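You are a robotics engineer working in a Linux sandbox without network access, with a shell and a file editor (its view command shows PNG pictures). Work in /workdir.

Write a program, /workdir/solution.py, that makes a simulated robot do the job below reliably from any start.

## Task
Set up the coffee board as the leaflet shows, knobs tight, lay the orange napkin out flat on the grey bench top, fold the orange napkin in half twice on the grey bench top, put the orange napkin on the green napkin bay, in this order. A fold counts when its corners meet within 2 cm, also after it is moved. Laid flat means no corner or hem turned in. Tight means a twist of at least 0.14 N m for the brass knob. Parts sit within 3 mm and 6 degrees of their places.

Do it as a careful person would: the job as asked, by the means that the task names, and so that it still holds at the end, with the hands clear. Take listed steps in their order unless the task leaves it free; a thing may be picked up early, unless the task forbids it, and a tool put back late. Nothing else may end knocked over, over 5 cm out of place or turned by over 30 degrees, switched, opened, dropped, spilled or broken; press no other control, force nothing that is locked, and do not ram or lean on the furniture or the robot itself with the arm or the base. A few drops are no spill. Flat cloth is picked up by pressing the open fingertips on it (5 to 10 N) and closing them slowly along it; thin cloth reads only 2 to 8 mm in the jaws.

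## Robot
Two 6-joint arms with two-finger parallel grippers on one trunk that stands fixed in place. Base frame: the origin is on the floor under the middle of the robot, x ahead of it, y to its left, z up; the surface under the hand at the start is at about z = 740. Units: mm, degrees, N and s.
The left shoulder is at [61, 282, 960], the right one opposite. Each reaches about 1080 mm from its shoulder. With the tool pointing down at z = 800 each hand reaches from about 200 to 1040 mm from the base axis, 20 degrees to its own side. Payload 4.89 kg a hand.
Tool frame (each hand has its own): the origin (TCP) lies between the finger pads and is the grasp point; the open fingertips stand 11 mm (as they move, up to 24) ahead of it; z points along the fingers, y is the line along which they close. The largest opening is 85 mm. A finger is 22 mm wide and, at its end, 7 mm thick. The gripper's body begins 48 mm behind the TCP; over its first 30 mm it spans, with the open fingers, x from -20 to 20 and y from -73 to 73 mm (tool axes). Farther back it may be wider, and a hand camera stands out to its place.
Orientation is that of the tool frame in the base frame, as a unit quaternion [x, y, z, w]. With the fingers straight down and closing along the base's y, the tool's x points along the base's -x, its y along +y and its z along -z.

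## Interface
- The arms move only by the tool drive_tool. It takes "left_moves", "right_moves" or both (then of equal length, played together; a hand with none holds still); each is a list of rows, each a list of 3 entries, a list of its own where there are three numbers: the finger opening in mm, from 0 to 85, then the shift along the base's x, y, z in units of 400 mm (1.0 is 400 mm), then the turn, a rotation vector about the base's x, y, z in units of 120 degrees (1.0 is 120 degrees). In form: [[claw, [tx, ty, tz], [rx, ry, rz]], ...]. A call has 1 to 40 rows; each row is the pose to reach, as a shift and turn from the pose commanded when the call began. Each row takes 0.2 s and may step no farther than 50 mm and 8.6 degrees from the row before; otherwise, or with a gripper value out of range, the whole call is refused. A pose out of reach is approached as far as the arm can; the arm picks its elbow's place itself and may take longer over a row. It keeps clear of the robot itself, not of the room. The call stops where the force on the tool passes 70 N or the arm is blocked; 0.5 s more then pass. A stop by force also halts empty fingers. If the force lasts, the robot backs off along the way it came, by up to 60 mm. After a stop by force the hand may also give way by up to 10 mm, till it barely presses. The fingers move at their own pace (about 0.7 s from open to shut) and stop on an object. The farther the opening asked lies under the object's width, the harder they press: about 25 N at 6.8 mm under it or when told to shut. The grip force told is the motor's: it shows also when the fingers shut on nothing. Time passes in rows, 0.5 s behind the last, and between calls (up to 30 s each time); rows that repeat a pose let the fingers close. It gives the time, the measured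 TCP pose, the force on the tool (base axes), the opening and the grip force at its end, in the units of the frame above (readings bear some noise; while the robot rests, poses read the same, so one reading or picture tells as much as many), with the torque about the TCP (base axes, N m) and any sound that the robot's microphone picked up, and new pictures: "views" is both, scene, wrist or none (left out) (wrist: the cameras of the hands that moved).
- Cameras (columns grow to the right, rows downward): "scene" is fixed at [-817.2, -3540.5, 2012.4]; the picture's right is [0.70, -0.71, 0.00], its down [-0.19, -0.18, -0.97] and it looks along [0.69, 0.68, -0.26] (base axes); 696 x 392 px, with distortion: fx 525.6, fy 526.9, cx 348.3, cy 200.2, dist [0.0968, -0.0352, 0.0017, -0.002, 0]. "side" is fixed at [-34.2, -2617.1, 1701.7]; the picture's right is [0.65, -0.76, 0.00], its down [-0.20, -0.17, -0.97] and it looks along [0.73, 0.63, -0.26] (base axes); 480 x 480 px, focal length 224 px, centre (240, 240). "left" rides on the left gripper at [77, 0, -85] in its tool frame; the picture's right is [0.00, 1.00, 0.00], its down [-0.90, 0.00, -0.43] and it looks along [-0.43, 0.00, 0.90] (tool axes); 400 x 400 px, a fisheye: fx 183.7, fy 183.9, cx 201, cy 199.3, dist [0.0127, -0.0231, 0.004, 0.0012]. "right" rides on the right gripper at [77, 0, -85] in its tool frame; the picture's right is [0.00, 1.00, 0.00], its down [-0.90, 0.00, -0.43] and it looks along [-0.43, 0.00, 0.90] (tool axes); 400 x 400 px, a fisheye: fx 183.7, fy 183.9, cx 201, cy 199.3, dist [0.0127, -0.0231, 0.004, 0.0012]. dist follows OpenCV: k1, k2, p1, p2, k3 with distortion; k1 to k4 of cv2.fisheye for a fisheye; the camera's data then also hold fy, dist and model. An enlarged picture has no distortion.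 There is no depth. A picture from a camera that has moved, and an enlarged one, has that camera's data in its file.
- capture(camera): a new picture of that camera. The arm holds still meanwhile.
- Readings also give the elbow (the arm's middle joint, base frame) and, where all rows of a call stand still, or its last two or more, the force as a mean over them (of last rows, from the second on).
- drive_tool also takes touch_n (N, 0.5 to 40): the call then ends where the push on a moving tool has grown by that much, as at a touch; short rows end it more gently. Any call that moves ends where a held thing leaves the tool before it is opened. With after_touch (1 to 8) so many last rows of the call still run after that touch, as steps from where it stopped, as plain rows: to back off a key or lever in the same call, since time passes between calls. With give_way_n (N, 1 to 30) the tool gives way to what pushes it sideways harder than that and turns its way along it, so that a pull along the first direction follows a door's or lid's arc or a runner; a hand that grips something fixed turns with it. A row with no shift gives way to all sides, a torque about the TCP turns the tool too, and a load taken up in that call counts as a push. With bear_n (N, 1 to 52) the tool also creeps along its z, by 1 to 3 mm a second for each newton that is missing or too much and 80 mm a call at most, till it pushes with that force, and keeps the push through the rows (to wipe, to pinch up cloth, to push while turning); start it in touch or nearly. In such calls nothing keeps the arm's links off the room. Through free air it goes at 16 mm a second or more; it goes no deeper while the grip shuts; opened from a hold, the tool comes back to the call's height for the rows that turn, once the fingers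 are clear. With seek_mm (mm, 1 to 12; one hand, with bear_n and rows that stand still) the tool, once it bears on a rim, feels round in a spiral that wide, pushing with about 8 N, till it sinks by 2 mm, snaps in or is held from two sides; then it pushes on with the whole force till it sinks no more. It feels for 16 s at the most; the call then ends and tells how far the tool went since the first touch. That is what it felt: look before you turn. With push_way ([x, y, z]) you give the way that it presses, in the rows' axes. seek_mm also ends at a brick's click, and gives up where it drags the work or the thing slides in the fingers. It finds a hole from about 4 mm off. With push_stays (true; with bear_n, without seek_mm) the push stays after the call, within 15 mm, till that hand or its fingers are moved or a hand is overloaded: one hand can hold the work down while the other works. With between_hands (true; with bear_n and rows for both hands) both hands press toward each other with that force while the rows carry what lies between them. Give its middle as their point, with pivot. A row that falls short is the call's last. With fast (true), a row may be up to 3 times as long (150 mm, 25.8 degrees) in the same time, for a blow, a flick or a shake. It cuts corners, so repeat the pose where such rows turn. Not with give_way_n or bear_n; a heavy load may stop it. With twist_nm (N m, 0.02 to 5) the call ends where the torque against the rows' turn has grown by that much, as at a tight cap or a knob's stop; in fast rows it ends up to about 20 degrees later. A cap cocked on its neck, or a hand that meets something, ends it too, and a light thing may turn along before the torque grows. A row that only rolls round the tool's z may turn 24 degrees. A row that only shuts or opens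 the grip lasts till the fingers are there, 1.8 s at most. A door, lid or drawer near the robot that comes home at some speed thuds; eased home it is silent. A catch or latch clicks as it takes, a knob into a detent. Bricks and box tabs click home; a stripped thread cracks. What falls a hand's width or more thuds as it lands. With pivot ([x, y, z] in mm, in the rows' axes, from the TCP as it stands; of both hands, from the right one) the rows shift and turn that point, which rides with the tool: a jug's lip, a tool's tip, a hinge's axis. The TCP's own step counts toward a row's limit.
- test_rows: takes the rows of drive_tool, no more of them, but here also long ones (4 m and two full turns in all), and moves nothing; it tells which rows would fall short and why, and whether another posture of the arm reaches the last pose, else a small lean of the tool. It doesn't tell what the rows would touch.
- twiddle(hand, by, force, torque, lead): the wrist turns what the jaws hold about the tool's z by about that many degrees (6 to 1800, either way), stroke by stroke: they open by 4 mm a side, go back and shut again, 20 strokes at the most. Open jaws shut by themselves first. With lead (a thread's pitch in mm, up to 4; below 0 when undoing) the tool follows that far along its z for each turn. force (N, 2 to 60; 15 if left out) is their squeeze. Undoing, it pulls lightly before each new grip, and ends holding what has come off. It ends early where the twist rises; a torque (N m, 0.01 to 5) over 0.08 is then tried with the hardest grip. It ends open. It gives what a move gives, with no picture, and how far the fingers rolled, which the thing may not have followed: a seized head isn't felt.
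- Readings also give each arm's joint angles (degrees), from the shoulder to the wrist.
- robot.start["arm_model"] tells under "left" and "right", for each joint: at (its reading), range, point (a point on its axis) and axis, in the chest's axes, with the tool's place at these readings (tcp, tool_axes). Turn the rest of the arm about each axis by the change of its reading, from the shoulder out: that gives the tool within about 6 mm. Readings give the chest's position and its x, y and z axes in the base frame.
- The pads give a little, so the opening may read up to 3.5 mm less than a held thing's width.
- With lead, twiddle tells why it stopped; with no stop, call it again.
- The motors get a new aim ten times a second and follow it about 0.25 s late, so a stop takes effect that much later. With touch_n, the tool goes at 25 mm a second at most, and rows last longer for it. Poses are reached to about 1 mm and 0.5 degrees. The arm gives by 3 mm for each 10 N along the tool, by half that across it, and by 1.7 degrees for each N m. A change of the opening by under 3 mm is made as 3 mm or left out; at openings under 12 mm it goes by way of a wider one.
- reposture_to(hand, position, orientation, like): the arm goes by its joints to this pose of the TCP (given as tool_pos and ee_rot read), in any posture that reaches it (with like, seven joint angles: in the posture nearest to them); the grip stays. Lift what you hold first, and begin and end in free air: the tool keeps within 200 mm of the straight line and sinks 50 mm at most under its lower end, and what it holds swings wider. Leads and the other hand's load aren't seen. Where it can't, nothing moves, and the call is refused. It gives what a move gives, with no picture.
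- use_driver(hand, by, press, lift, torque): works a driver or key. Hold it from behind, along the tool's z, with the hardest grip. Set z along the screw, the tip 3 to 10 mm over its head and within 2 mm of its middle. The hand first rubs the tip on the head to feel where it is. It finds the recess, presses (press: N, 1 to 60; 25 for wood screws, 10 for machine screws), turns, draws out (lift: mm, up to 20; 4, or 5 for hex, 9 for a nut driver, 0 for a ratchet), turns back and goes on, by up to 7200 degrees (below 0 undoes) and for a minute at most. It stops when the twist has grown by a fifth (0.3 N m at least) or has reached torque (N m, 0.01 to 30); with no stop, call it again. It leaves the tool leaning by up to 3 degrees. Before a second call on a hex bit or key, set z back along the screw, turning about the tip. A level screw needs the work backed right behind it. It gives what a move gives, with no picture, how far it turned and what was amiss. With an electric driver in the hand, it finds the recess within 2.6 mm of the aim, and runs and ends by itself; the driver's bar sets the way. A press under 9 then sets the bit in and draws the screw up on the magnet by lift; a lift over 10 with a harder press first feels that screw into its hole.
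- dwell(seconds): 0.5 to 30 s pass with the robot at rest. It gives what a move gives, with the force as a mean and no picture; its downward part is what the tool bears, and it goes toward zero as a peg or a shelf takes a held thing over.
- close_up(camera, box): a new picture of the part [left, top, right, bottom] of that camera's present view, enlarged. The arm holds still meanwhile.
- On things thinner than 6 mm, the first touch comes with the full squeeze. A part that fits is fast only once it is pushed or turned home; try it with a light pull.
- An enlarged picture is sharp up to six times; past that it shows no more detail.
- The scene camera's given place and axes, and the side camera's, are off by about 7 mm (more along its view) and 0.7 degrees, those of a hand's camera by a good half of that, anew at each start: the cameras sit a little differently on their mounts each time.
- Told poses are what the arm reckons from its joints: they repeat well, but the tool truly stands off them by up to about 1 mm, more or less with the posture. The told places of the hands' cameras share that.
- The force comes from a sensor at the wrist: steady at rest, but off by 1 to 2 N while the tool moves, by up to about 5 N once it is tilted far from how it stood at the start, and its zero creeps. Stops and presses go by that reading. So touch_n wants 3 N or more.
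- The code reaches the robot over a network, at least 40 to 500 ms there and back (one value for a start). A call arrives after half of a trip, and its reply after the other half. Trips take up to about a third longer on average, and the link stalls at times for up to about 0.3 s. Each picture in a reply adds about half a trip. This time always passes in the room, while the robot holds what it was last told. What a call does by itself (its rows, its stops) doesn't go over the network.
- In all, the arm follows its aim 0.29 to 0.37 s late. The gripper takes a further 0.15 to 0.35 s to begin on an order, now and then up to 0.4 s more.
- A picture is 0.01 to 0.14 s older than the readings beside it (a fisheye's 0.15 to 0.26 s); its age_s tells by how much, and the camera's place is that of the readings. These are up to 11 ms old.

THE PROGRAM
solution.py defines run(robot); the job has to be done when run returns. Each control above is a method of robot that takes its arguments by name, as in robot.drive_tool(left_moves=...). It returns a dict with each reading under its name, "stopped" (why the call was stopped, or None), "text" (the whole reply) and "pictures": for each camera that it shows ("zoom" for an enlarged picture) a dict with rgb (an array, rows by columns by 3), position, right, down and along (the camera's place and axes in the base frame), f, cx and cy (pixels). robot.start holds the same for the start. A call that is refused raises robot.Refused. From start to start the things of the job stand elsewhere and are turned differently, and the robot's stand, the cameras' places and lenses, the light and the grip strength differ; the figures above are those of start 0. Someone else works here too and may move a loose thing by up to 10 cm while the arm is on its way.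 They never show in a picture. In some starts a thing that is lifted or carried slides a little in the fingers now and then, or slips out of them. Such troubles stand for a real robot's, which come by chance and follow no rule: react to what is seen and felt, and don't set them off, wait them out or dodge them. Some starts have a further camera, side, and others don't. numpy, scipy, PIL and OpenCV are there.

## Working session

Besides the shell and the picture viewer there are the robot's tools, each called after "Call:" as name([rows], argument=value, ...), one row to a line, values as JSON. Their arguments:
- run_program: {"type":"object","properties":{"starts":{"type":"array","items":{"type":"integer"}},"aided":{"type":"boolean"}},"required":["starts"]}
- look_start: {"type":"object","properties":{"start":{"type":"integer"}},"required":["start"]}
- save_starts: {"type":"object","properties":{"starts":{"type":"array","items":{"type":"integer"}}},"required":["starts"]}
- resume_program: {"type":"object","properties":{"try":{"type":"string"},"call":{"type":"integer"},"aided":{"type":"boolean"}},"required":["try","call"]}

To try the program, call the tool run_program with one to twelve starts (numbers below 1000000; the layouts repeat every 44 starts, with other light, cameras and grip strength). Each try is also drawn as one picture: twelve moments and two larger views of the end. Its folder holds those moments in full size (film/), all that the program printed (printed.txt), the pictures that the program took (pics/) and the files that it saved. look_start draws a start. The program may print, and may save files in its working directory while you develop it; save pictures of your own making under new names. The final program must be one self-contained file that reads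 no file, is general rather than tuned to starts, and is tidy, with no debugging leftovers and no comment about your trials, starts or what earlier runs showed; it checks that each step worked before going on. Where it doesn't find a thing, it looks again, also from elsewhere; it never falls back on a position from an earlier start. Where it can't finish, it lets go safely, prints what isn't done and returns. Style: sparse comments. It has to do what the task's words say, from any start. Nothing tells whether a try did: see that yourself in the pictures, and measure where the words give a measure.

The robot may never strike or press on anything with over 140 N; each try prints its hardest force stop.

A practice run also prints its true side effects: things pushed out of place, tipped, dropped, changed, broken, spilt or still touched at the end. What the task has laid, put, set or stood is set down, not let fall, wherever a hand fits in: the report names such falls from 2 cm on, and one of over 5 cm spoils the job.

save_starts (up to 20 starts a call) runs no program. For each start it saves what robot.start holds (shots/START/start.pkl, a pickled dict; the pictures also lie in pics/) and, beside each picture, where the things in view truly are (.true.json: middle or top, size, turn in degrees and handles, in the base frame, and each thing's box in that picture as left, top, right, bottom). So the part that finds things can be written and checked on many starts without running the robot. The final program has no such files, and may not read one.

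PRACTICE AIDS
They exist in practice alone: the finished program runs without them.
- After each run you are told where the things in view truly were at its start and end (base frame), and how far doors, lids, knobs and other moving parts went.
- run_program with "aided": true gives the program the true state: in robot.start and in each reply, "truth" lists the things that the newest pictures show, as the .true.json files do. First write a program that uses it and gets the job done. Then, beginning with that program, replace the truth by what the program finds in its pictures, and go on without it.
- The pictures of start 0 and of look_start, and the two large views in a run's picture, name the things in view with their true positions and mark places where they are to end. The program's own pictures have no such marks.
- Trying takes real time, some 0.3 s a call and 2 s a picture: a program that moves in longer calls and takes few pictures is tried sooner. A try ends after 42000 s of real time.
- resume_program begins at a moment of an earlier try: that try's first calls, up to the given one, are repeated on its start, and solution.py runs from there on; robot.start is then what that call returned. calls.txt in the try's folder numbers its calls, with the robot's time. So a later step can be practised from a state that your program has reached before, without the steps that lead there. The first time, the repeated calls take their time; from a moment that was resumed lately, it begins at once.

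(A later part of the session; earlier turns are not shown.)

```bash
cd /workdir && cat src/e_scene.py src/f_moves.py
```

```text
# ---------------------------------------------------------------- what stands where

class Thing:
    """A thing in its place; seat is its place on the board once it is fitted, held its place in the hand."""

    def __init__(self, kind, place):
        self.kind, self.place, self.seat, self.held = kind, place, None, None

    def gaps(self, points):
        """Level and upright distances of points from each of the thing's solids."""
        local, solids = self.place.local(points)[..., None, :], self.kind.solids
        beyond = np.abs(local[..., :2] - solids[:, :2]) - solids[:, 2:4]
        return norm(np.maximum(beyond, 0)) + np.minimum(beyond.max(-1), 0) - solids[:, 4], local[..., 2] - solids[:, 5]

    def silhouette(self, view):
        return cv2.convexHull(np.clip(view.project(self.place.world(self.kind.shell)), -4000, 4000).astype(np.int32))


def body(hand, pos, turn, opening):
    """Points on the underside of the hand and wrist."""
    half, end = opening / 2, tip(opening)
    finger = np.array([(11, half, end), (11, half + 7, end), (11, half + 13, end - 6), (13, half + 14, end - 38),
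                       (15, half + 33, end - 47), (15, half + 32, end - 62), (14, 61 + half / 4.5, end - 85)])
    points = [finger * [x, y, 1] for x in (1, 0, -1) for y in (1, -1)]
    points += [dots((-20, 20), (-20, 0, 20), -48), dots((-56, -40, 66, 82), (-15, 0, 15), -84),
               dots((96,), (-14, 14), -105), ring(-102 * UP, 38), ring(-190 * UP, 45, 8)]
    rot = frame(*turn)
    joint, wrist = hand.posture(pos, rot)[3], pos - rot.apply(hand.length * UP)
    shell = np.r_[ring(-35 * UP, 55, 6), [-68 * UP]]
    return np.concatenate([rot.apply(np.concatenate(points)) + pos, joint + shell, (joint + wrist) / 2 + shell])


def doubt(kind, shift=2.0, turn=3.0, rise=0.0, lean=0.0):
    return [shift, shift, rise, lean, lean, turn if kind.period else 0]


def borne_out(kind, place, view, expected):
    """Whether the picture shows the thing there; colours fade in the hand's shadow, so edges do for a known one."""
    edges, colours = support(kind.edges, place, view), colouring(kind, place, view)
    log('   check', kind.name, place.pos, round(place.yaw, 1), edges, colours)  #dev
    keep(kind.name.replace(' ', '_'), view, (place.pos, place.rot.as_quat()))  #dev
    if kind is LEAFLET:
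        return colours > 0.75
    if kind is POST:
        return edges > 0.66
    return expected and edges > 0.6 or min(edges, colours) > 0.4 and edges + colours > 1.1


def pinpoint(hand, kind, guess, reach, expected=False, view=None):
    """The exact place of a thing that should stand near the guess, or None."""
    view = view or close_up(hand, kind.hull(guess, reach / 2 + 3))
    extent = norm(kind.points[:, :2]).max()
    pitch = max(1.0, extent / 70)
    corners = view.lift(view.project(kind.hull(guess, reach + 14)), BENCH)
    corners = np.clip(corners, guess.pos - 500, guess.pos + 500)
    chart = Chart(view, Grid(corners.min(0), corners.max(0), pitch))
    spread = np.degrees(min(reach / extent, 0.75))
    yaws = guess.yaw + np.linspace(-spread, spread, 9) if kind.period else [guess.yaw]
    _, place = chart.search(kind, Grid.around(guess.pos, reach, pitch), guess.pos[2], yaws, 1)[0]
    if kind is MUG:
        _, place = chart.search(kind, Grid.around(place.pos, 2, pitch), guess.pos[2], np.arange(0, 360, 6.0), 1)[0]
    slack, reaches = doubt(kind, lean=1.0 * (kind is POST)), np.array([2, 1.2, 0.7, 0.5]) * pitch
    place = max((fit(kind.edges, start, [view], slack, reaches) for start in (place, Place(guess.pos, guess.yaw))),
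                key=lambda place: support(kind.edges, place, view))
    return place if borne_out(kind, place, view, expected) else None


class Scene:
    AREA = Grid((400, -480), (1120, 880), 3.0)

    def __init__(self, bot):
        self.bot, self.things, self.cloth, self.fronts = bot, [], np.zeros((0, 3)), []

    @property
    def front(self):
        if not self.fronts:
            raise Trouble("the bench's front edge was not found")
        return np.median(self.fronts)

    def all(self, kind):
        return [thing for thing in self.things if thing.kind is kind]

    def one(self, kind):
        if not self.all(kind):
            raise Trouble(f"the {kind.name} was not found")
        return self.all(kind)[0]

    def missing(self):
        return [kind for kind, count in COUNTS.items() if len(self.all(kind)) < count]

    def room(self, spots, skip=()):
        """Level distance of bench spots from the nearest thing, the napkin and the front edge."""
        gaps = [thing.gaps(spots)[0].min(-1) for thing in self.things if thing not in skip]
        if len(self.cloth):
            gaps.append(norm(spots[..., None, :2] - self.cloth[:, :2]).min(-1) - 12)
        return np.min(gaps + [spots[..., 0] - self.front - 25], 0)

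    def crowding(self, points, skip=()):
        """How tight it is for points that come straight down to these places; infinite if they would touch."""
        if points[:, 2].min() < BENCH + 0.8:
            return np.inf
        cost = 0.0
        for thing in self.things:
            if thing not in skip and norm(thing.place.pos - points[0]) < thing.kind.radius + 380:
                level, upright = thing.gaps(points)
                gap = np.maximum(level, 4 * upright).min()
                cost += np.inf if gap < 2.5 else np.exp(-gap / 8)
        low = points[points[:, 2] < BENCH + 50]
        if len(low) and len(self.cloth):
            cost += 0.4 * np.exp(-norm(low[:, None, :2] - self.cloth[:, :2]).min() / 15)
        return cost

    def headroom(self, points, skip=(), margin=18):
        """By how much the points must be raised to pass over everything near them."""
        need = BENCH + 75 - points[..., 2].min()
        for thing in self.things:
            if thing not in skip:
                level, upright = thing.gaps(points)
                need = max(need, np.where(level < margin, margin - upright, -np.inf).max())
        return need

    def open_to(self, view, points, skip=()):
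        """Which points the picture shows, with no known thing before or behind them."""
        hidden = np.zeros(view.rgb.shape[:2], np.uint8)
        for thing in self.things:
            if thing not in skip:
                cv2.fillConvexPoly(hidden, thing.silhouette(view), 255)
        return view.shows(points) & (view.sample(view.project(points), cv2.dilate(hidden, np.ones((5, 5)))) == 0)

    def note_cloth(self, view):
        """Brings what is known of the napkin's place up to date."""
        grid = Grid(self.AREA.low - 40, (1000, 700), 4.0)
        points = grid.points(BENCH + 4)
        orange = self.open_to(view, points) & (likeness(view.tones(points), "orange") > 0.5)
        labels, _ = ndimage.label(ndimage.binary_opening(orange, iterations=2))
        areas = np.bincount(labels[labels > 0], minlength=1) * grid.pitch ** 2
        kept = self.cloth[~self.open_to(view, self.cloth)] if len(self.cloth) else self.cloth
        self.cloth = np.r_[kept, points[::3, ::3][(areas[labels] > 3000)[::3, ::3]]]

    def note_front(self, view):
        """Finds the bench's front edge: the first long straight edge on the way to the robot."""
        xs, ys = np.arange(380.0, 580, 2), np.arange(-200.0, 200, 8) + view.eye[1]
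        best = []
        for slope in np.linspace(-0.08, 0.08, 9):
            points = np.stack(np.broadcast_arrays(xs[:, None] + slope * (ys - ys.mean()), ys, BENCH), -1)
            step = norm(ndimage.gaussian_filter1d(view.tones(points), 1.0, axis=0, order=1))
            sharp = step - ndimage.median_filter(step, (11, 1)) > 0.012
            best.append((sharp & view.shows(points)).sum(1) / np.maximum(view.shows(points).sum(1), 25))
        share = np.max(best, 0)
        lines = xs[share > 0.75]
        if len(lines):
            self.fronts.append(lines[lines > lines.max() - 10].mean())

    def taken(self, kind, place, view):
        """Whether a likely place is merely a known thing, or a drawing on the leaflet."""
        for thing in self.things:
            if thing.kind is LEAFLET:
                if cv2.pointPolygonTest(thing.silhouette(view), view.project(place.pos).tolist(), False) > 0:
                    return True
            elif thing.gaps(place.pos)[0].min() < 5 and not (thing.kind is HOLDER and place.pos[2] > BENCH + 3):
                return True
        return False

    def scan(self, hand, kinds=COUNTS):
        """Looks for whatever is still missing in what the hand's camera sees now."""
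        view = picture(hand)
        if hand.white is None:
            balance(view)
        keep('scan', view)  #dev
        chart = Chart(view, Grid(self.AREA.low - 40, (1300, 930), 2.0))
        for kind in [kind for kind in self.missing() if kind in kinds]:
            yaws = np.arange(-115, -64, 5.0) if kind in (BOARD, LEAFLET) else [0.0] if kind is POST else None
            found = chart.search(kind, self.AREA, yaws=yaws, most=8)
            if kind is POST:
                found = [(1, holder.place * Place((x, 0, 6))) for holder in self.all(HOLDER) for x in (-28, 28)] + found
            found = [place for score, place in found if score > 0.15 and not self.taken(kind, place, view)]
            for guess in found[:COUNTS[kind] + 1 + 2 * (kind is POST)]:
                if kind in self.missing() and not self.taken(kind, guess, view) and view.shows(kind.hull(guess)).mean() > 0.6:
                    place = pinpoint(hand, kind, guess, 6 if guess.pos[2] > BENCH else 14)
                    if place is not None and not self.taken(kind, place, view):
                        self.things.append(Thing(kind, place))
        self.note_cloth(view)
        if hand.mount.any():
            self.note_front(view)


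# ---------------------------------------------------------------- moving about

def within_reach(hand, pos, turn):
    pos = np.array(pos, float)
    for _ in range(80):
        if hand.posture(pos, frame(*turn))[0] > 4:
            break
        pos += 5 * unit(at(hand.base - pos, 0)) * (1 if norm((pos - hand.base)[:2]) > 600 else -1)
    return pos


def guarded(reply):
    if reply["stopped"]:
        raise Trouble(f"a move was stopped: {reply['stopped']}")


def travel(scene, hand, goal, turn, opening=None, load=None):
    """Up, across and down to the goal, no higher than the things on the way demand; ends at rest."""
    start, goal = hand.pos, np.asarray(goal, float)
    turn = hand.unwound(start, hand.turn, goal, (list(turn) + [0.0, 0.0])[:3])
    level = 0.0
    for s in np.linspace(0, 1, int(max(norm((goal - start)[:2]) / 15, np.abs(turn - hand.turn).max() / 10)) + 2):
        pos, lean = at(start + (goal - start) * s, 900), hand.turn + (turn - hand.turn) * s
        points = body(hand, pos, lean, max(hand.width, opening or 0))
        if load is not None:
            points = np.r_[points, load.kind.hull(Place(pos, frame(*lean)) * load.held)]
        level = max(level, 900 + scene.headroom(points, [load]))
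    high = [at(start, max(level, start[2])), at(goal, max(level, goal[2]))]
    guarded(hand.go((within_reach(hand, high[0], hand.turn),), (within_reach(hand, high[1], turn), turn, opening),
                    (goal,), (None,), (None,)))


def park(scene, hand):
    """Takes a hand out of the other's way."""
    spot = np.array([430.0, 90 + hand.side * 560, 1010.0])
    if norm(hand.pos - spot) > 30:
        travel(scene, hand, spot, (0, 0), 85)


def look_over(scene, hand, spot, yaw=0.0, z=1080.0):
    """Holds the camera high over a spot, or as near to that as the arm reaches."""
    park(scene, hand.other)
    turn = (yaw, np.interp(spot[0], (600, 700), (0, 10)))
    travel(scene, hand, within_reach(hand, at(spot, z) + 60 * way(yaw), turn), turn, 85)


def calibrate(scene, hand):
    """Finds how the camera really sits on the hand, from several views of the board."""
    board = scene.one(BOARD)
    park(scene, hand.other)
    middle, views = board.place.world([93, 0, 16]), []
    for yaw, offset in ((0, (-40, 60, 290)), (75, (10, 70, 190)), (150, (-70, 30, 240)), (-75, (-30, -110, 230)),
                        (0, (20, -90, 180)), (-150, (-90, -10, 210))):
        pos = within_reach(hand, middle + offset, (yaw, 0))
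        if hand.reaches(pos, (yaw, 0), 0):
            travel(scene, hand, pos, (yaw, 0), 85)
            views.append(close_up(hand, ring(middle, 125)))
            keep('cal', views[-1])  #dev
    place = fit(BOARD.edges, board.place, views, [8, 8, 0, 0, 0, 2], (9, 7, 5, 4, 3, 2, 1.2, 0.8, 0.5), mount=True)
    log('calibrated', hand.name, hand.mount, place.pos, place.yaw, np.array([support(BOARD.edges, place, v) for v in views]))  #dev
    if np.median([support(BOARD.edges, place, view) for view in views]) < 0.7:
        hand.mount = np.zeros(6)
        return False
    board.place = place
    return True


def find_all(scene, kinds=COUNTS, near=None):
    """Looks from one place after another until none of these kinds is missing."""
    left, right = scene.bot.hands
    spots = [(left, (700, 300), 0), (right, (780, -120), 0), (left, (600, 560), 20), (right, (620, -150), -20),
             (left, (620, 80), -20), (right, (850, 0), 50), (right, (850, -300), -50), (left, (800, 620), 40),
             (left, (520, 300), 0), (left, (560, 720), 0), (right, (520, -50), 0)]
    if near is not None:
        spots = [(left if near[1] > 60 else right, near, yaw) for yaw in (0, 60)] + spots
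    for hand, spot, yaw in spots:
        if not set(kinds) & set(scene.missing()):
            break
        look_over(scene, hand, spot, yaw)
        scene.scan(hand, kinds)
    log('missing', [k.name for k in scene.missing() if k in kinds])  #dev


def survey(scene):
    scene.bot.together(*[[(at(hand.pos, max(hand.pos[2], 1060)), None, 85)] for hand in scene.bot.hands])
    find_all(scene, [BOARD, LEAFLET])
    for hand, spots in zip(scene.bot.hands, ([(580, 200), (580, 500)], [(580, -60), (800, -120)])):
        if not any(calibrate(scene, hand) for _ in range(2)):
            raise Trouble(f"the {hand.name} camera could not be checked against the board")
        for spot in spots:
            look_over(scene, hand, spot)
            scene.scan(hand, [kind for kind in COUNTS if hand.side < 0 or kind not in (HOLDER, POST, KNOB)])
    find_all(scene)
```

```bash
cd /workdir && cat src/g_board.py
```

```text
# ---------------------------------------------------------------- handling rigid parts

def clearing(kind):
    """The opening with which the fingers pass the thing."""
    return min(85.0, kind.width + 14)


def holds(hand, kind):
    return hand.claw < kind.width and abs(hand.width - kind.width + 1.0) < 3.5


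def tool(hand):
    return Place(hand.pos, hand.rot)


def grip_point(kind, place, turn):
    inset = min(15.0, (kind.height - kind.depth) / 2)
    pos = place.world((kind.depth + inset) * UP) - frame(*turn).apply((tip(kind.width) - inset) * UP)
    lean = np.radians(abs(turn[1]))
    return at(pos, max(pos[2], BENCH + 1.5 + tip(kind.width) * np.cos(lean) + 11 * np.sin(lean)))


def grips(scene, hand, thing, place, tilts=(0,), spare=12):
    """The ways in which the hand can hold the thing at this place, as (cost, side, turn)."""
    kind, ways = thing.kind, []
    for side, flip, tilt in itertools.product(kind.sides or range(0, 180, 15), (0, 180), tilts):
        turn = (wrap(place.yaw + side + flip), tilt)
        pos = grip_point(kind, place, turn)
        if hand.reaches(pos, turn, spare) and hand.reaches(pos + 70 * UP, turn, 1):
            cost = scene.crowding(body(hand, pos, turn, clearing(kind)), [thing])
            if cost < np.inf:
                ways.append((cost + abs(tilt) / 150 + (turn[0] / 600) ** 2, side + flip, turn))
    return ways


def pairing(kind, takes, puts):
    """The cheapest way to take and put with one grip, as (cost, turn to take, turn to put)."""
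    pairs = [(take[0] + put[0], take[2], put[2]) for take in takes for put in puts
             if take[2][1] == put[2][1] and (not kind.period or abs(wrap(take[1] - put[1], kind.period)) < 1)]
    return min(pairs, default=(np.inf,))


def free_spots(scene, thing, hand):
    """Bare spots of the bench where the hand could stand the thing, the near and roomy first."""
    spots = Grid((scene.front + 60, -260), (880, 760), 20).points(BENCH).reshape(-1, 3)
    room = scene.room(spots, [thing]) - thing.kind.radius
    order = np.argsort(norm(spots - thing.place.pos) / 25 - np.minimum(room, 50))
    return [spots[k] for k in order if room[k] > 10 and hand.reaches(spots[k] + 100 * UP, (0, 0), 30)]


def route(scene, thing, goal):
    """The grips, hand and place for the next leg; a thing beyond one hand's reach goes by a free spot on the bench."""
    kind, hands = thing.kind, scene.bot.hands
    puts = {hand: grips(scene, hand, thing, goal, spare=25) for hand in hands}
    options = [(*pairing(kind, grips(scene, hand, thing, thing.place), puts[hand]), hand, goal) for hand in hands]
    for hand in hands if min(option[0] for option in options) > 1.6 else ():
        takes = grips(scene, hand, thing, thing.place, (0, 15, -15, 30, -30, 42, -42))
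        tilts, tried = {take[2][1] for take in sorted(takes)[:8]}, []
        for spot in free_spots(scene, thing, hand) if takes else ():
            rest = Place(spot, goal.yaw)
            if len(tried) < 5 and all(norm(spot - other) > 35 for other in tried):
                onward = min(pairing(kind, grips(scene, last, thing, rest, spare=25), puts[last])[0] for last in hands)
                if onward < np.inf:
                    cost, *turns = pairing(kind, takes, grips(scene, hand, thing, rest, tilts))
                    options.append((cost + onward + 0.6, *turns, hand, rest))
                    tried.append(spot)
    best = min(options, key=lambda option: option[0])
    if best[0] == np.inf:
        raise Trouble(f"neither hand can get at the {kind.name}")
    return best[1:]


def lower(hand, goal, turn, step=5.0, touch=5.0):
    """Down to the goal, ending early at a touch; tells how much of the way is left."""
    reply = hand.go((goal, turn), step=step, touch_n=touch)
    if "left the tool" in (reply["stopped"] or ""):
        raise Trouble("the held thing slipped out")
    return hand.pos[2] - goal[2]


def refind(scene, thing):
    """Searches for a thing that is no longer where it was."""
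    log('refind', thing.kind.name)  #dev
    scene.things.remove(thing)
    known = list(scene.things)
    find_all(scene, [thing.kind], thing.place.pos)
    found = [other for other in scene.all(thing.kind) if other not in known]
    scene.things = known + [thing]
    if not found:
        raise Lost(f"the {thing.kind.name} is not to be found upright on the bench")
    thing.place = found[0].place


def take(scene, hand, thing, turn):
    """Looks at the thing from just above, grips and lifts it; False where it has to be planned anew."""
    kind = thing.kind
    pos, rise = grip_point(kind, thing.place, turn), kind.height - kind.depth + 32
    travel(scene, hand, pos + rise * UP, turn, 85)
    place = pinpoint(hand, kind, thing.place, 8, True)
    if place is None:
        refind(scene, thing)
        return False
    log(' seen', kind.name, place.pos, 'moved', place.pos - thing.place.pos, versus(scene.bot, kind.name, place))  #dev
    turned = wrap(place.yaw - thing.place.yaw) if kind.period else 0.0
    moved, thing.place = norm(place.pos - thing.place.pos), place
    if moved > 4 or abs(turned) > 8:
        return False
    turn = (turn[0] + turned, turn[1])
    pos = grip_point(kind, place, turn)
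    guarded(hand.go((pos + (rise - 22) * UP, turn, clearing(kind)), (None,), (None,)))
    if lower(hand, pos, turn) < 2.5:
        hand.grip(max(kind.width - 8, 0))
    log(' gripped', kind.name, hand.width, hand.pos - pos, hand.force, scene.bot.now[hand.name + '_grasp_force'])  #dev
    if not holds(hand, kind):
        withdraw(hand, kind)
        return False
    thing.held = tool(hand).inverse() * place
    thing.held.pos[1] = 0
    guarded(hand.go((hand.pos + 28 * UP,), step=10))
    return True


def withdraw(hand, kind):
    hand.grip(clearing(kind))
    guarded(hand.go((hand.pos + (kind.height - kind.depth + 32) * UP,), (None, None, 85), (None,), (None,), step=20))


def check_hold(hand, thing):
    """Measures how the thing sits in the fingers now, for it may have slid down in them."""
    kind, guess = thing.kind, tool(hand) * thing.held
    if not holds(hand, kind):
        raise Trouble(f"the {kind.name} slipped out")
    view = close_up(hand, np.r_[kind.hull(guess, 6), kind.hull(guess) - 12 * UP])
    slid = max(range(-2, 15), key=lambda by: support(kind.edges, Place(guess.pos - by * UP, guess.rot), view) - abs(by) / 150)
    places = [fit(kind.edges, Place(guess.pos - by * UP, guess.rot), [view], [1, 0.4, 1, 0, 1.5, 3 * (kind is MUG)],
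                  (2, 1.2, 0.7, 0.5), tool(hand)) for by in {0, slid}]
    thing.place = max(places, key=lambda place: support(kind.edges, place, view))
    keep('held_' + kind.name.replace(' ', '_'), view, (thing.place.pos, thing.place.rot.as_quat()))  #dev
    log(' held', kind.name, hand.width, 'slid', slid, 'change', thing.place.pos - guess.pos, (thing.place.rot * guess.rot.inv()).as_rotvec(degrees=True), support(kind.edges, thing.place, view), versus(hand.bot, kind.name, thing.place))  #dev
    thing.held = tool(hand).inverse() * thing.place


def aim(thing, goal, yaw):
    """The tool pose, near this yaw, that brings the held thing level onto the goal."""
    axis = thing.held.rot.apply(UP)
    tilt = np.degrees(np.arctan2(-axis[0], -axis[2]))
    if thing.kind.period:
        yaw += wrap(goal.yaw - Place(np.zeros(3), frame(yaw, tilt) * thing.held.rot).yaw, thing.kind.period)
    return goal.pos - frame(yaw, tilt).apply(thing.held.pos), (yaw, tilt)


def hover(scene, hand, thing, goal, yaw, height):
    pos, turn = aim(thing, goal, yaw)
    travel(scene, hand, pos + height * UP, turn, load=thing)
    check_hold(hand, thing)


def descend(hand, thing, goal, entry):
    """Lets the held thing down until it bears; tells how far above the goal it then stands."""
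    pos, turn = aim(thing, goal, hand.turn[0])
    hand.go((at(pos, hand.pos[2]), turn))
    if lower(hand, pos + (entry + 5) * UP, turn) < 2:
        lower(hand, pos - 5 * UP, turn, 1.5, 4)
    if hand.pos[2] - pos[2] > 2:
        check_hold(hand, thing)
    thing.place = tool(hand) * thing.held
    log(' down', thing.kind.name, thing.place.pos - goal.pos, hand.force, bool(hand.bot.now['stopped']))  #dev
    return thing.place.pos[2] - goal.pos[2]


def set_down(scene, hand, thing, rest, yaw):
    """Stands the held thing on a bare spot of the bench."""
    for _ in range(4):
        hover(scene, hand, thing, rest, yaw, 40)
        scene.note_cloth(picture(hand))
        if scene.room(rest.pos, [thing]) > thing.kind.radius + 2:
            if descend(hand, thing, rest, 0) < 3:
                thing.place = Place(at(thing.place.pos, BENCH), thing.place.yaw)
                return withdraw(hand, thing.kind)
            scene.cloth = np.r_[scene.cloth, [rest.pos]]
        rest, yaw = next_spot(scene, hand, thing), hand.turn[0]
    raise Lost(f"there is no bare spot for the {thing.kind.name}")


def next_spot(scene, hand, thing):
    for spot in free_spots(scene, thing, hand):
        rest = Place(spot, thing.place.yaw)
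        pos, turn = aim(thing, rest, hand.turn[0])
        if hand.reaches(pos, turn) and scene.crowding(body(hand, pos, turn, clearing(thing.kind)), [thing]) < 1:
            return rest
    raise Lost(f"there is no bare spot for the {thing.kind.name}")


def check_board(scene, hand):
    """Where the board lies as seen from the hand's present pose."""
    board = scene.one(BOARD)
    view = close_up(hand, board.place.world(dots((-15, 200), (-105, 105), 16)))
    place = fit(BOARD.edges, board.place, [view], doubt(BOARD, 2, 1, 1, 0.2), (3, 2, 1.2, 0.8, 0.5))
    keep('board', view, (place.pos, place.rot.as_quat()))  #dev
    log(' board', place.pos - board.place.pos, place.yaw - board.place.yaw, place.lean, support(BOARD.edges, place, view))  #dev
    if support(BOARD.edges, place, view) < 0.35:
        return None
    return Place(at(place.pos, BENCH), place.yaw)


def insert(scene, hand, thing, seat, yaw, entry):
    """Carries the held thing over its seat and works it home; tells whether it went in."""
    for nudge in ((0, 0, 0), (0, 0, 0), (1.5, 1.5, 0), (-1.5, -1.5, 0)):
        hover(scene, hand, thing, scene.one(BOARD).place * seat, yaw, entry + 22)
        board, yaw = check_board(scene, hand), hand.turn[0]
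        if board is None:
            return False
        goal = board * Place(seat.pos + nudge + FAULT(thing), seat.rot)
        left = descend(hand, thing, goal, entry)
        if left > 2:
            reply = hand.shift([0, 0, 0], 2, bear_n=9, seek_mm=3.5)
            check_hold(hand, thing)
            left = thing.place.pos[2] - goal.pos[2]
            log(' seek', left, reply['stopped'], hand.force)  #dev
        if left < 2:
            return True
    return False


def screw_down(hand):
    """Turns a knob that sits on its stud until it is tight."""
    for _ in range(5):
        reply = hand.bot.call("twiddle", hand=hand.name, by=1800, force=20, torque=0.2, lead=1.0)
        hand.claw, hand.turn[0] = hand.width, heading(hand.rot.apply([-1, 0, 0]))
        log(' twiddle', reply['stopped'], reply.get('fingers rolled'), hand.pos, reply.get('sound'))  #dev
        if "torque asked for" in (reply["stopped"] or ""):
            return True
    return False


def sits_right(scene, hand, thing, goal):
    """Looks at a part that has been let go, if need be from two more sides."""
    kind = thing.kind
    thing.place = goal
    for swing in (0, 70, -140):
        if swing:
            turn = (hand.turn[0] + swing, 0)
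            travel(scene, hand, within_reach(hand, goal.pos + (kind.height + 70) * UP, turn), turn, 85)
        place = pinpoint(hand, kind, goal, 5, True)
        if place is not None:
            log(' after', kind.name, place.pos - goal.pos, wrap(place.yaw - goal.yaw, kind.period or 1), versus(scene.bot, kind.name, goal))  #dev
            thing.place = place
            if norm(place.pos - goal.pos) < 2.6 and abs(wrap(place.yaw - goal.yaw, kind.period or 1)) < 5:
                return True
    return False


def install(scene, thing, seat, entry, final=None):
    """Brings one part to its seat on the board; entry is how deep it goes in, final where a knob ends."""
    kind = thing.kind
    for _ in range(10):
        goal = scene.one(BOARD).place * seat
        taking, putting, hand, rest = route(scene, thing, goal)
        log('route', kind.name, hand.name, np.array(taking), np.array(putting), 'relay' if rest is not goal else '', rest.pos)  #dev
        try:
            park(scene, hand.other)
            if not take(scene, hand, thing, taking):
                continue
            if rest is not goal:
                set_down(scene, hand, thing, rest, putting[0])
            elif not insert(scene, hand, thing, seat, putting[0], entry):
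                set_down(scene, hand, thing, next_spot(scene, hand, thing), hand.turn[0])
                recheck_board(scene, hand)
            else:
                tight = kind is not KNOB or screw_down(hand)
                withdraw(hand, kind)
                if sits_right(scene, hand, thing, scene.one(BOARD).place * (final or seat)) and tight:
                    thing.seat = final or seat
                    return
        except Trouble as trouble:
            log(' trouble', trouble, hand.width, hand.pos, [x for x in true(scene.bot, {v: k for k, v in _NM.items()}[kind.name])])  #dev
            make_safe(scene, hand, thing)
    raise Lost(f"the {kind.name} could not be put in its place")


def make_safe(scene, hand, thing):
    """After a mishap: stands down what the hand still holds, and gets the hand clear."""
    hand.turn[0] = heading(hand.rot.apply([0, 1, 0])) - 90
    if thing.held is not None and holds(hand, thing.kind):
        thing.place = tool(hand) * thing.held
        set_down(scene, hand, thing, next_spot(scene, hand, thing), hand.turn[0])
    else:
        if hand.claw < thing.kind.width:
            thing.place = Place(at(hand.pos, thing.place.pos[2]), thing.place.yaw)
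        withdraw(hand, thing.kind)


def recheck_board(scene, hand):
    """Finds the board anew, and moves its parts along with it."""
    board = scene.one(BOARD)
    look_over(scene, hand, board.place.pos - [60, 0, 0])
    chart = Chart(picture(hand), Grid.around(board.place.pos, 380, 2.0))
    _, guess = chart.search(BOARD, Grid.around(board.place.pos, 120, 3.0), yaws=board.place.yaw + np.arange(-12, 13, 3.0))[0]
    board.place = pinpoint(hand, BOARD, guess, 10, True) or board.place
    for thing in scene.things:
        if thing.seat is not None:
            thing.place = board.place * thing.seat


def set_up_board(scene):
    """The leaflet's steps: posts, mug, bridge, knobs, dripper, filter, the three pots, the lid."""
    def seat(xy, z):
        return Place(at(xy, z))

    for post, socket in zip(sorted(scene.all(POST), key=lambda post: -post.place.pos[1]), SOCKETS):
        install(scene, post, seat(socket, 8), 19)
    install(scene, scene.one(MUG), seat(WELLS["mug"], 8), 8)
    install(scene, scene.one(BRIDGE), seat(WELLS["mug"], 118), 20)
    for knob, socket in zip(scene.all(KNOB), SOCKETS):
        install(scene, knob, seat(socket, 134.4), 4, seat(socket, 128))
    install(scene, scene.one(DRIPPER), seat(WELLS["mug"], 116.5), 12)
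    install(scene, scene.one(FILTER), seat(WELLS["mug"], 136), 42)
    for kind in (SUGAR, MILK, GLASS):
        install(scene, scene.one(kind), seat(WELLS[kind.name], 8), 8)
    sugar = scene.one(BOARD).place.local(scene.one(SUGAR).place.pos)
    install(scene, scene.one(LID), seat(sugar, 41.7), 7)
```

```bash
cd /workdir && cat dev/devhead.py dev/s1.py dev/mk.sh dev/sumb.sh dev/ed.py dev/lib.py dev/cl.py dev/c2.py dev/c3.py dev/c4.py dev/reach.py
```

```text
# ---- dev only
import time as _time, pickle as _pickle
_T0=[None]
def log(*a):
    with open('log.txt','a') as f:
        with np.printoptions(precision=2,suppress=True,linewidth=200): print(*[round(x,2) if isinstance(x,float) else x for x in a],file=f)
_N=[0]
def trace(bot,name,args,reply):
    _N[0]+=1
    if _T0[0] is None: _T0[0]=_time.time()
    hs=[h for h in bot.hands if h.name+'_moves' in args or args.get('hand')==h.name or args.get('camera')==h.name]
    o={k:v for k,v in args.items() if not k.endswith('_moves')}
    extra=[l for l in reply['text'].split('\n') if not l.startswith(('time','left_','right_','chest','left joints','right joints'))]
    with open('trace.txt','a') as f:
        print(_N[0],f"t={bot.now['time']} rt={_time.time()-_T0[0]:.0f}",name,o,*[f"{h.name} {h.pos.tolist()} w={h.width} F={h.force.tolist()}" for h in hs if name!='close_up'],'STOP:'+str(reply['stopped']) if reply.get('stopped') else '',extra if name!='close_up' else '',file=f)
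def true(bot,name):
    t=bot.now.get('truth'); 
    if t is None: return []
    t=t['things'] if isinstance(t,dict) else t
    return [x for x in t if x['name']==name]
# ---- end dev
_K=[0]
def keep(tag,v,extra=None):
    _K[0]+=1
    with open(f'v{_K[0]:03d}_{tag}.pkl','wb') as f:
        _pickle.dump(dict(tag=tag,hand=v.hand.name,data=dict(v.data),tool=(v.tool[0],v.tool[1].as_quat(),v.tool[2]),extra=extra,mount=v.hand.mount,white=v.hand.white,call=_N[0]),f)
_NM={'coffee board':'board','coffee dripper':'dripper','mesh filter':'filter','enamel mug':'mug','sugar pot':'sugar pot','milk pot':'milk pot','small water glass':'glass','sugar pot lid':'lid','stand bridge':'bridge','stand post':'post','brass knob':'knob','post holder':'post holder','leaflet':'leaflet'}
def versus(bot,name,place):
    t=bot.now.get('truth')
    if t is None: return ''
    t=t['things'] if isinstance(t,dict) else t
    c=[x for x in t if _NM.get(x['name'])==name and 'centre' in x]
    if not c: return 'no truth'
    x=min(c,key=lambda x:norm(np.array(x['centre'])-place.pos)); p=at(x['centre'],x['foot_top_z'][0])
    if name=='mug': p=p-10.5*way(x['yaw']-90)
    return f"[err {np.round(place.pos-p,1).tolist()} yaw {wrap(place.yaw-x['yaw'],90 if name=='post' else 180):.1f} truetilt {x['tilt']}]"
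def FAULT(thing): return np.zeros(3)
import traceback
def run(robot):
    b=Bot(robot); sc=Scene(b)
    try:
        survey(sc)
        log('front',sc.fronts,'t',b.now['time'])
        set_up_board(sc)
        log('BOARD DONE',b.now['time'])
        h=sc.one(HOLDER); R=b.right; park(sc,b.left)
        ys=[y for y in (wrap(h.place.yaw),wrap(h.place.yaw+180)) if R.reaches(at(h.place.pos,770),(y,0))]
        if ys:
            turn=(min(ys,key=abs),0); travel(sc,R,at(h.place.pos,830),turn,85); p=pinpoint(R,HOLDER,h.place,8,True)
            lower(R,at(p.pos,768),turn); R.grip(42); log('holder',R.width,R.force); R.go((R.pos+10*UP,),step=2,touch_n=12); log('holder lift',R.pos,R.force,b.now['stopped'])
            R.go((at(p.pos,767),),step=2,touch_n=12); log(R.pos,R.force); R.grip(70); R.go((R.pos+80*UP,))
    except Exception as e: log('TROUBLE',traceback.format_exc())
#!/bin/bash
# usage: mk.sh experiment.py  -> solution.py = src + dev helpers + experiment
cd /workdir; cat src/*.py dev/devhead.py "$@" > solution.py; python3 -c "import ast;ast.parse(open('/workdir/solution.py').read())"; date
#!/bin/bash
for d in runs/$1_start*; do echo "== $d"; grep -h -E '^ trouble|^refind|^ seek|^BOARD|^holder|Lost|Trouble|Error|^missing \[.+\]|^front' $d/log.txt | cut -c1-${2:-170} | uniq -c | head -${3:-14}; done
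def sub(f,a,b):
    f='/workdir/'+f; s=open(f).read(); assert s.count(a)==1,(f,a,s.count(a)); open(f,'w').write(s.replace(a,b))
import sys,glob,pickle,json,os
exec(''.join(open(f).read() for f in sorted(glob.glob('/workdir/src/*.py'))))
def trace(*a): pass
def keep(*a): pass
def versus(*a): return ''
def log(*a): print(*a)
np.set_printoptions(precision=2,suppress=True,linewidth=200)
class FH:
    def __init__(s,name): s.name=name; s.white=None; s.mount=np.zeros(6); s.side=1 if name=='left' else -1
def views(d,pat='*'):
    H={n:FH(n) for n in('left','right')}; out=[]
    for f in sorted(glob.glob(f'{d}/v[0-9][0-9][0-9]_{pat}.pkl')):
        r=pickle.load(open(f,'rb')); h=H[r['hand']]; h.pos,h.rot,h.width=r['tool'][0],Rot.from_quat(r['tool'][1]),r['tool'][2]
        if 'mount' in r:
            h=FH(r['hand']); h.pos,h.rot,h.width=r['tool'][0],Rot.from_quat(r['tool'][1]),r['tool'][2]; h.mount=r['mount']; h.white=r['white']
        v=View(r['data'],h); v.call=r.get('call'); v.tag=r['tag']; v.file=f; v.extra=r.get('extra'); out.append(v)
    return out
def bgr(v,s=1):
    im=np.clip(v.rgb,0,255).astype(np.uint8)[:,:,::-1].copy()
    return cv2.resize(im,None,fx=s,fy=s,interpolation=cv2.INTER_CUBIC) if s!=1 else im
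sys.path.insert(0,'/workdir/dev')
from mg import montage
def show(ims,cols=4,out='/workdir/dev/m.png',rot=False,size=None): montage(ims,out,cols,rot,size)
def draw(v,items,s=2,text=None):
    im=bgr(v,s)
    for model,place in items:
        pairs=place.world(outline(model,place,v)); 
        if not len(pairs): continue
        px=v.project(pairs[:,0]); _,_,w,near=match(v,pairs,0.6)
        for p,ok in zip(px,(w>.3)&near):
            cv2.circle(im,tuple(np.round(((p+.5)*s-.5)*8).astype(int)),int(9+2*s),(0,255,0) if ok else (255,0,255),-1,cv2.LINE_AA,3)
    if text: cv2.putText(im,text,(3,18),0,.55,(255,255,255),3); cv2.putText(im,text,(3,18),0,.55,(0,0,0),1)
    return im
def measure(build,g0,items,slack,reaches=(1.5,1,.7,.5,.5),mount=False,gs=2.0):
    """joint fit of shape parameters; items: list of [place, views]"""
    keys=list(g0); g=np.array([g0[k] for k in keys],float); free=np.flatnonzero(slack)
    for reach in reaches:
        hands=list({id(v.hand):v.hand for _,vs in items for v in vs}.values()) if mount else []
        n=len(g)+len(items)*len(free)+6*len(hands)
        H=np.zeros((n,n)); b=np.zeros(n); rows=[]
        M=build(**dict(zip(keys,g))); Ms=[build(**dict(zip(keys,g+1e-3*np.eye(len(g))[k]))) for k in range(len(g))]
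        for i,(pl,vs) in enumerate(items):
            for v in vs:
                v.mounted(v.hand.mount); e=outline(M,pl,v); q,a,w,_=match(v,pl.world(e),reach)
                f=lambda pl,e:((v.project(pl.world(e[:,0]))-q)*a).sum(1)
                r=f(pl,e); J=np.zeros((len(r),n))
                for k,m in enumerate(Ms):
                    e2=outline(m,pl,v)
                    if len(e2)==len(e): J[:,k]=(f(pl,e2)-r)/1e-3
                for j,k in enumerate(free):
                    d=np.eye(6)[k]*.01; J[:,len(g)+i*len(free)+j]=(f(Place(pl.pos+d[:3],Rot.from_rotvec(d[3:],degrees=True)*pl.rot),e)-r)/.01
                if mount:
                    o=len(g)+len(items)*len(free)+6*[id(h) for h in hands].index(id(v.hand))
                    for k in range(6): v.mounted(v.hand.mount+np.eye(6)[k]*.01); J[:,o+k]=(f(pl,e)-r)/.01
                    v.mounted(v.hand.mount)
                rows.append((J,r,w,np.full(len(r),max(.5,.3*reach*v.focal[0]/norm(pl.pos-v.eye)))))
        J,r,w,wd=[np.concatenate(x) for x in zip(*rows)]; st=np.zeros(n)
        pri=np.r_[np.full(len(g),gs),np.tile(np.array(slack)[free],len(items)),np.tile([3,3,3,.5,.5,.5],len(hands))]**-2.0
        for _ in range(6):
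            W=w/(1+((r+J@st)/wd)**2)/(4*wd**2); st=-np.linalg.solve(J.T@(J*W[:,None])+np.diag(pri),J.T@(W*r))
        g+=st[:len(g)]
        for i,it in enumerate(items):
            d=np.zeros(6); d[free]=st[len(g)+i*len(free):len(g)+(i+1)*len(free)]; it[0]=Place(it[0].pos+d[:3],Rot.from_rotvec(d[3:],degrees=True)*it[0].rot)
        for j,h in enumerate(hands): o=len(g)+len(items)*len(free)+6*j; h.mount=h.mount+st[o:o+6]
    for _,vs in items:
        for v in vs: v.mounted(v.hand.mount)
    return dict(zip(keys,np.round(g,2).tolist()))
from ov import truth
def startviews(n):
    s=pickle.load(open(f'/workdir/shots/{n}/start.pkl','rb')); out=[]
    for k in('left','right'):
        h=FH(k); h.pos,h.rot,h.width=np.array(s[k+'_tool_pos']),Rot.from_quat(s[k+'_ee_rot']),85.
        out.append(View(s['pictures'][k],h))
    return out

KINDS={k.name.replace(' ','_'):k for k in COUNTS}
def checks(d,pat='*',sel=None,cols=6,size=320):
    ims=[]
    for v in views(d,pat):
        k=KINDS.get(v.tag.replace('held_',''))
        if k is None or v.extra is None: continue
        pl=Place(v.extra[0],Rot.from_quat(v.extra[1])); s,c=support(k.edges,pl,v),colouring(k,pl,v)
        if sel and not sel(v,s,c): continue
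        ims.append(draw(v,[(k.edges,pl)],1,f'{os.path.basename(v.file)[1:4]} {v.tag} {s:.2f} {c:.2f}'))
    return ims
def nap(b,tag=''):
    t=true(b,'orange napkin')[0]; C=np.array(t['own_corners'])
    if tag: log(tag,'t',b.now['time'],C.astype(int).tolist(),'open',t['lies_open'],'top',t['top_z'],{k:v for k,v in t.items() if k not in('name','centre','corners','top_z','own_corners','lies_open','box')} or '')
    return C
SH=[0]
def shot(b,h,c,tag,reach=190,z=1000):
    o=h.other
    b.together(*[[(at(k.pos,max(k.pos[2],850)),),((at(c,z)+[50,0,0]) if k is h else [600,c[1]+o.side*260,900],(0,0))] for k in b.hands])
    v=close_up(h,ring(at(c,740),reach)); g=Grid.around(c,200,1.0)
    im=v.sample(v.project(g.points(741)))[::-1,::-1,::-1].astype(np.uint8).copy()
    if not true(b,'orange napkin'): picture(h)
    C=nap(b,tag)
    for i,p in enumerate(C):
        q=400-g.cells(v.lift(v.project(p),741))[::-1]; q=tuple(int(x) for x in q); cv2.circle(im,q,2,(255,0,0),-1); cv2.putText(im,f'{i}:{int(p[2]-740)}',q,0,.5,(255,0,0))
    cv2.putText(im,tag,(2,18),0,.65,(0,0,0),2); SH[0]+=1; cv2.imwrite(f's{SH[0]:02d}.png',im); return C
def pinch(b,jobs,op=36,f=7):
    st={h:[(at(h.pos,max(h.pos[2],830)),None,op),(at(p,830),(y,0)),(at(p,766),)] for h,(p,y) in jobs.items()}
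    if len(st)==2: b.together(st[b.left],st[b.right])
    else: b.drive({h:h.plan(s) for h,s in st.items()})
    ws=[op,op,op]+list(np.arange(op-7,0,-7.0))+[0,0]
    b.call('drive_tool',**{h.name+'_moves':[[float(w),[0,0,0],[0,0,0]] for w in ws] for h in jobs},bear_n=f)
    for h in jobs: h.claw=0
    w0=[h.width for h in jobs]
    b.drive({h:h.plan([(h.pos+[0,0,30],)],step=15) for h in jobs})
    log('  pinch',w0,[h.width for h in jobs])
    return all(h.width>0.7 for h in jobs)
def release(b,hs,op=30,mode='hover'):
    if mode=='press':
        ws=[0,0,0]+list(np.arange(8,op+1,7.0))+[op]
        b.call('drive_tool',**{h.name+'_moves':[[float(w),[0,0,0],[0,0,0]] for w in ws] for h in hs},bear_n=4)
        for h in hs: h.claw=op
    b.drive({h:h.plan([(None,None,op),(None,),(h.pos+[0,0,30],),(h.pos+[0,0,78],)]) for h in hs})
def lay(b,X,yc,W,yaws,zend=770):
    def both(pts,step=40,**k):
        r=b.together([([x,yc+W,z],(yaws[0],0)) for x,z in pts],[([x,yc-W,z],(yaws[1],0)) for x,z in pts],step=step,**k)
        if r['stopped']: log('  STOP',r['stopped'][:70])
        return not r['stopped']
    return both([(X-25,1040)]) and both([(X-25,980),(X+20,950),(X+200,800),(X+235,zend+8),(X+275,zend)],step=35,views='wrist')
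def prefix(b):
    L,R=b.hands
    X=true(b,'grey bench top')[0]['top'][0]-355; yc=true(b,'coffee board')[0]['centre'][1]-195-190
    C=nap(b,'init'); b.drive({L:L.plan([([600,yc+300,900],)])})
    for k in range(3):
        d=unit(at(C[2]-C[1],0)); p=C[1]+d*(18+5*k)
        if pinch(b,{R:(p,wrap(heading(d),180))},op=30):
            if not R.go((at(p,800)+[-10,-170,0],),step=40,views='wrist')['stopped']: break
        picture(R); C=nap(b,'retry')
    for k in range(3):
        C=nap(b); d=unit(at(C[3]-C[0],0)); p=C[0]+d*(25+5*k)
        if pinch(b,{L:(p,wrap(heading(d),180))},op=36): break
        picture(L)
    lay(b,X,yc,112,(45,-45)); release(b,[L,R])
    c=np.array([X+150,yc,740]); return X,yc,c,shot(b,R,c,'prefix')
def ends(C):
    o=np.argsort(-C[:,0]); far=C[o[:2]]; near=C[o[2:]]; return far[np.argsort(-far[:,1])],near[np.argsort(-near[:,1])]
def nap(b,tag=''):
    t=true(b,'orange napkin')[0]; C=np.array(t['own_corners']); log(tag,'t',b.now['time'],C.astype(int).tolist(),'open',t['lies_open'],'top',t['top_z'],{k:v for k,v in t.items() if k not in('name','centre','corners','top_z','own_corners','lies_open','box')}); return C
SH=[0]
def shot(b,h,c,tag,reach=170,z=1010):
    o=h.other
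    b.drive({h:h.plan([(at(h.pos,max(h.pos[2],860)),None,85),(at(c,z)+[60,0,0],(0,0))]),o:o.plan([(at(o.pos,max(o.pos[2],860)),),([620,c[1]+o.side*330,980],(0,0))])})
    v=close_up(h,ring(at(c,740),reach)); g=Grid.around(c,200,1.0)
    im=v.sample(v.project(g.points(741)))[::-1,::-1,::-1].astype(np.uint8).copy()
    picture(h); C=nap(b,tag)
    for i,p in enumerate(C):
        q=400-g.cells(v.lift(v.project(p),741))[::-1]; q=tuple(int(x) for x in q); cv2.circle(im,q,2,(255,0,0),-1); cv2.putText(im,f'{i}:{int(p[2]-740)}',q,0,.4,(255,0,0))
    cv2.putText(im,tag,(2,14),0,.5,(0,0,255)); SH[0]+=1; cv2.imwrite(f's{SH[0]:02d}.png',im); return C
def pinch(b,jobs,op=36,f=7):
    b.drive({h:h.plan([(at(h.pos,max(h.pos[2],850)),None,op),(at(p,850),(y,0)),(at(p,775),),(at(p,766),)]) for h,(p,y) in jobs.items()})
    ws=[op,op,op]+list(np.arange(op-7,0,-7.0))+[0,0]
    b.call('drive_tool',**{h.name+'_moves':[[float(w),[0,0,0],[0,0,0]] for w in ws] for h in jobs},bear_n=f)
    for h in jobs: h.claw=0
    log('pinch',[(h.name,h.width,h.pos[2]) for h in jobs])
def release(b,hs,op=30):
    b.drive({h:h.plan([(None,None,op),(None,),(h.pos+[0,0,30],),(h.pos+[0,0,90],)]) for h in hs})
def run(robot):
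    b=Bot(robot); L,R=b.hands
    C=nap(b); mid=C.mean(0)
    shot(b,R,mid,'start')
    R.go((at(C[1],860)+[50,0,0],)); close_up(R,ring(C[1],25)); close_up(R,ring((C[0]+C[1])/2,60)); 
    d=unit(at(C[2]-C[1],0)); p=C[1]+d*15
    pinch(b,{R:(p,wrap(heading(d),180))})
    yc=mid[1]-40
    R.go((at(p,790),),(at(p,800)+[-10,-130,0],),step=30,views='wrist'); C=nap(b,'r')
    d=unit(at(C[3]-C[0],0)); p=C[0]+d*15
    pinch(b,{L:(p,wrap(heading(d),180))})
    X=true(b,'grey bench top')[0]['top'][0]-355
    W=105
    def both(pts,yaw=(0,0),step=40,**k):
        b.together([([x,yc+W,z],(yaw[0],0)) for x,z in pts],[([x,yc-W,z],(yaw[1],0)) for x,z in pts],step=step,**k)
    L.go((at(p,800),))
    b.together([(at(L.pos,1020),)],[(at(R.pos,1020),)])
    both([(X-30,1020)],yaw=(45,-45),views='both'); nap(b,'hang')
    both([(X-30,850),(X+10,800),(X+200,790),(X+255,770)],yaw=(45,-45),step=30,views='both'); nap(b,'laid')
    release(b,[L,R]); c=np.array([X+140,yc,740])
    C=shot(b,R,c,'flat')
    # fold far edge to near
    o=np.argsort(-C[:,0]); far=C[o[:2]]; near=C[o[2:]]; far=far[np.argsort(-far[:,1])]; near=near[np.argsort(-near[:,1])]
    c=C.mean(0); ins=18
    pf=far+unit(c-far)*ins; pn=near+unit(c-near)*ins
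    pinch(b,{L:(pf[0],45),R:(pf[1],-45)})
    def arc(a,z,H,n=8): return [(at(a+(z-a)*(1-np.cos(t))/2,770+H*np.sin(t)),) for t in np.linspace(0,np.pi,n+1)[1:]]
    b.together(arc(pf[0],pn[0],85),arc(pf[1],pn[1],85),step=30,views='both'); nap(b,'folded')
    release(b,[L,R]); C=shot(b,R,c,'fold1')
    ax=unit(at(near[0]-near[1],0)); dn=unit(at(far[0]-near[0],0))
    a=near[1]+dn*58+ax*16; z=near[0]+dn*58-ax*16
    pinch(b,{R:(a,0)})
    R.go(*arc(a,z,85),step=30,views='both'); nap(b,'folded2')
    release(b,[R]); C=shot(b,R,near[0]+dn*58-ax*58,'fold2')
    p=C.mean(0)+unit(dn-ax)*25
    pinch(b,{L:(p,-45)},op=50)
    L.go((at(p,960),),step=30,views='both'); nap(b,'up')
    bay=np.array(true(b,'green napkin bay')[0]['top'])
    R.go(([620,-300,1000],))
    L.go((at(p,1000),),(at(bay+[40,-40,0],1000),),(at(bay+[40,-40,0],900),),(at(bay,820),),(at(bay+[-42,42,0],782),),step=40,views='both'); nap(b,'inbay')
    release(b,[L]); shot(b,L,bay,'bay')
def run(robot):
    b=Bot(robot); L,R=b.hands
    rng=np.random.default_rng(int(L.pos[0]*10))
    X,yc,c,C=prefix(b)
    for it in range(5):
        far,near=ends(C)
        if norm(near[0]-near[1])<200: log('lost'); return
        var=rng.integers(4); ins=rng.choice([14,20,27]); op=rng.choice([22,34,46]); mode=rng.choice(['hover','high','press'])
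        e=unit(at(near[0]-near[1],0)); n=np.array([e[1],-e[0],0]); y0=heading(n)
        P=[near[0]-e*ins+n*ins,near[1]+e*ins+n*ins]
        yaws={0:(-45,45),1:(-90,90),2:(0,0),3:(45,-45)}[var]
        tag=f'v{var} i{ins} o{op} {mode}'
        log(tag)
        ok=pinch(b,{L:(P[0],y0+yaws[0]),R:(P[1],y0+yaws[1])},op=float(op))
        if ok: ok=lay(b,X,yc,135-ins-3,yaws,zend=785 if mode=='high' else 770); nap(b,'  laid')
        release(b,[L,R],op=float(op),mode=mode if ok else 'hover')
        C=shot(b,R,c,tag+('' if ok else ' FAIL'))
def kshot(b,h,c,tag):
    v=close_up(h,ring(at(c,740),215)); g=Grid.around(c,230,1.15)
    im=v.sample(v.project(g.points(741)))[::-1,::-1,::-1].astype(np.uint8).copy()
    if not true(b,'orange napkin'): picture(h)
    C=nap(b,tag)
    for i,p in enumerate(C):
        q=400-g.cells(v.lift(v.project(p),741))[::-1]; q=tuple(int(x) for x in q); cv2.circle(im,q,2,(255,0,0),-1); cv2.putText(im,f'{i}:{int(p[2]-740)}',q,0,.5,(255,0,0))
    cv2.putText(im,tag,(2,18),0,.65,(0,0,0),2); SH[0]+=1; cv2.imwrite(f's{SH[0]:02d}.png',im); return C
def run(robot):
    b=Bot(robot); L,R=b.hands
    X=true(b,'grey bench top')[0]['top'][0]-355; y0=true(b,'coffee board')[0]['centre'][1]-260
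    C=nap(b,'init'); park=[600,y0+300,950]; L.go((park,))
    for k in range(3):
        d=unit(at(C[3]-C[0],0))+unit(at(C[2]-C[0],0)); d=unit(d); p=C[0]+d*(22+5*k)
        if pinch(b,{R:(p,wrap(heading(d)+60,180)-60)},op=36): break
        picture(R); C=nap(b,'retry')
    flip=abs(wrap(R.turn[0]-heading(d)))>90; log('flip',flip,R.turn)
    xk=X+120
    R.go((at(R.pos,1000),))
    for psi in (-90,-30,30,90):
        r=R.go(([xk,y0-150,1050],),([xk,y0,1150],(psi,0)),([xk,y0-10,1120],),([xk,y0-330,830],),([xk,y0-430,795],))
        if r['stopped']: log(r['stopped']); return
        c=np.array([xk,y0-230,740]); L.go((at(c,1010)+[50,60,0],(0,0)))
        kshot(b,L,c,f'psi {wrap(psi+180*flip):.0f}')
        L.go((park,))
exec(open('/workdir/dev/td.py').read().split("if __name__")[0])
LL=pickle.load(open('dev/leaflets.pkl','rb'))
class FR: pass
def scene_of(n):
    r=FR(); r.start=pickle.load(open(f'shots/{n}/start.pkl','rb')); sc=Scene(Bot(r)); T=truth(n); TT=trues(T); nm={t['name']:t for t in T}
    sc.things=[Thing(k,p) for k,ps in TT.items() for p in ps]; b=TT[BOARD][0]
    p,y=LL[n]; l=b.local(p); lf=Place(p,y) if 115<l[1]<220 and 180<l[0]<420 and abs(y-b.yaw)<15 else b*Place((260,150,0))
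    sc.things.append(Thing(LEAFLET,lf)); sc.fronts=[nm['grey bench top']['top'][0]-355]
    C=np.array(nm['orange napkin'].get('corners',nm['orange napkin']['own_corners'])); sc.cloth=np.array([np.dot(w,C) for w in np.random.dirichlet([.7]*4,80)])
    return sc
if __name__=='__main__':
  for n in map(int,sys.argv[1:]):
    sc=scene_of(n); b=sc.one(BOARD).place; out=[]
    if sc.missing(): out.append('unseen '+str([k.name for k in sc.missing()]))
    steps=[(t,at(s,8)) for t,s in zip(sorted(sc.all(POST),key=lambda p:-p.place.pos[1]),SOCKETS)]+[(t,at(WELLS['mug'],8)) for t in sc.all(MUG)]+[(t,at(WELLS['mug'],118)) for t in sc.all(BRIDGE)]+[(t,at(s,134)) for t,s in zip(sc.all(KNOB),SOCKETS)]+[(t,at(WELLS['mug'],z)) for k,z in ((DRIPPER,116),(FILTER,136)) for t in sc.all(k)]+[(t,at(WELLS[k.name],8)) for k in (SUGAR,MILK,GLASS) for t in sc.all(k)]+[(t,at(WELLS['sugar pot'],42)) for t in sc.all(LID)]
    for t,s in steps:
        g=b*Place(s)
        try:
            a,p,h,rest=route(sc,t,g)
            if a[1]: out.append(f'{t.kind.name} tilt {a[1]}')
        except Trouble:
            out.append(f'FAIL {t.kind.name} {t.place.pos[:2].astype(int)} yaw {t.place.yaw:.0f} takes {[len(grips(sc,h,t,t.place,(0,15,-15,30,-30,42,-42))) for h in sc.bot.hands]} puts {[len(grips(sc,h,t,g,spare=25)) for h in sc.bot.hands]}')
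        t.place=g
    if out: print(n,out,flush=True)
```

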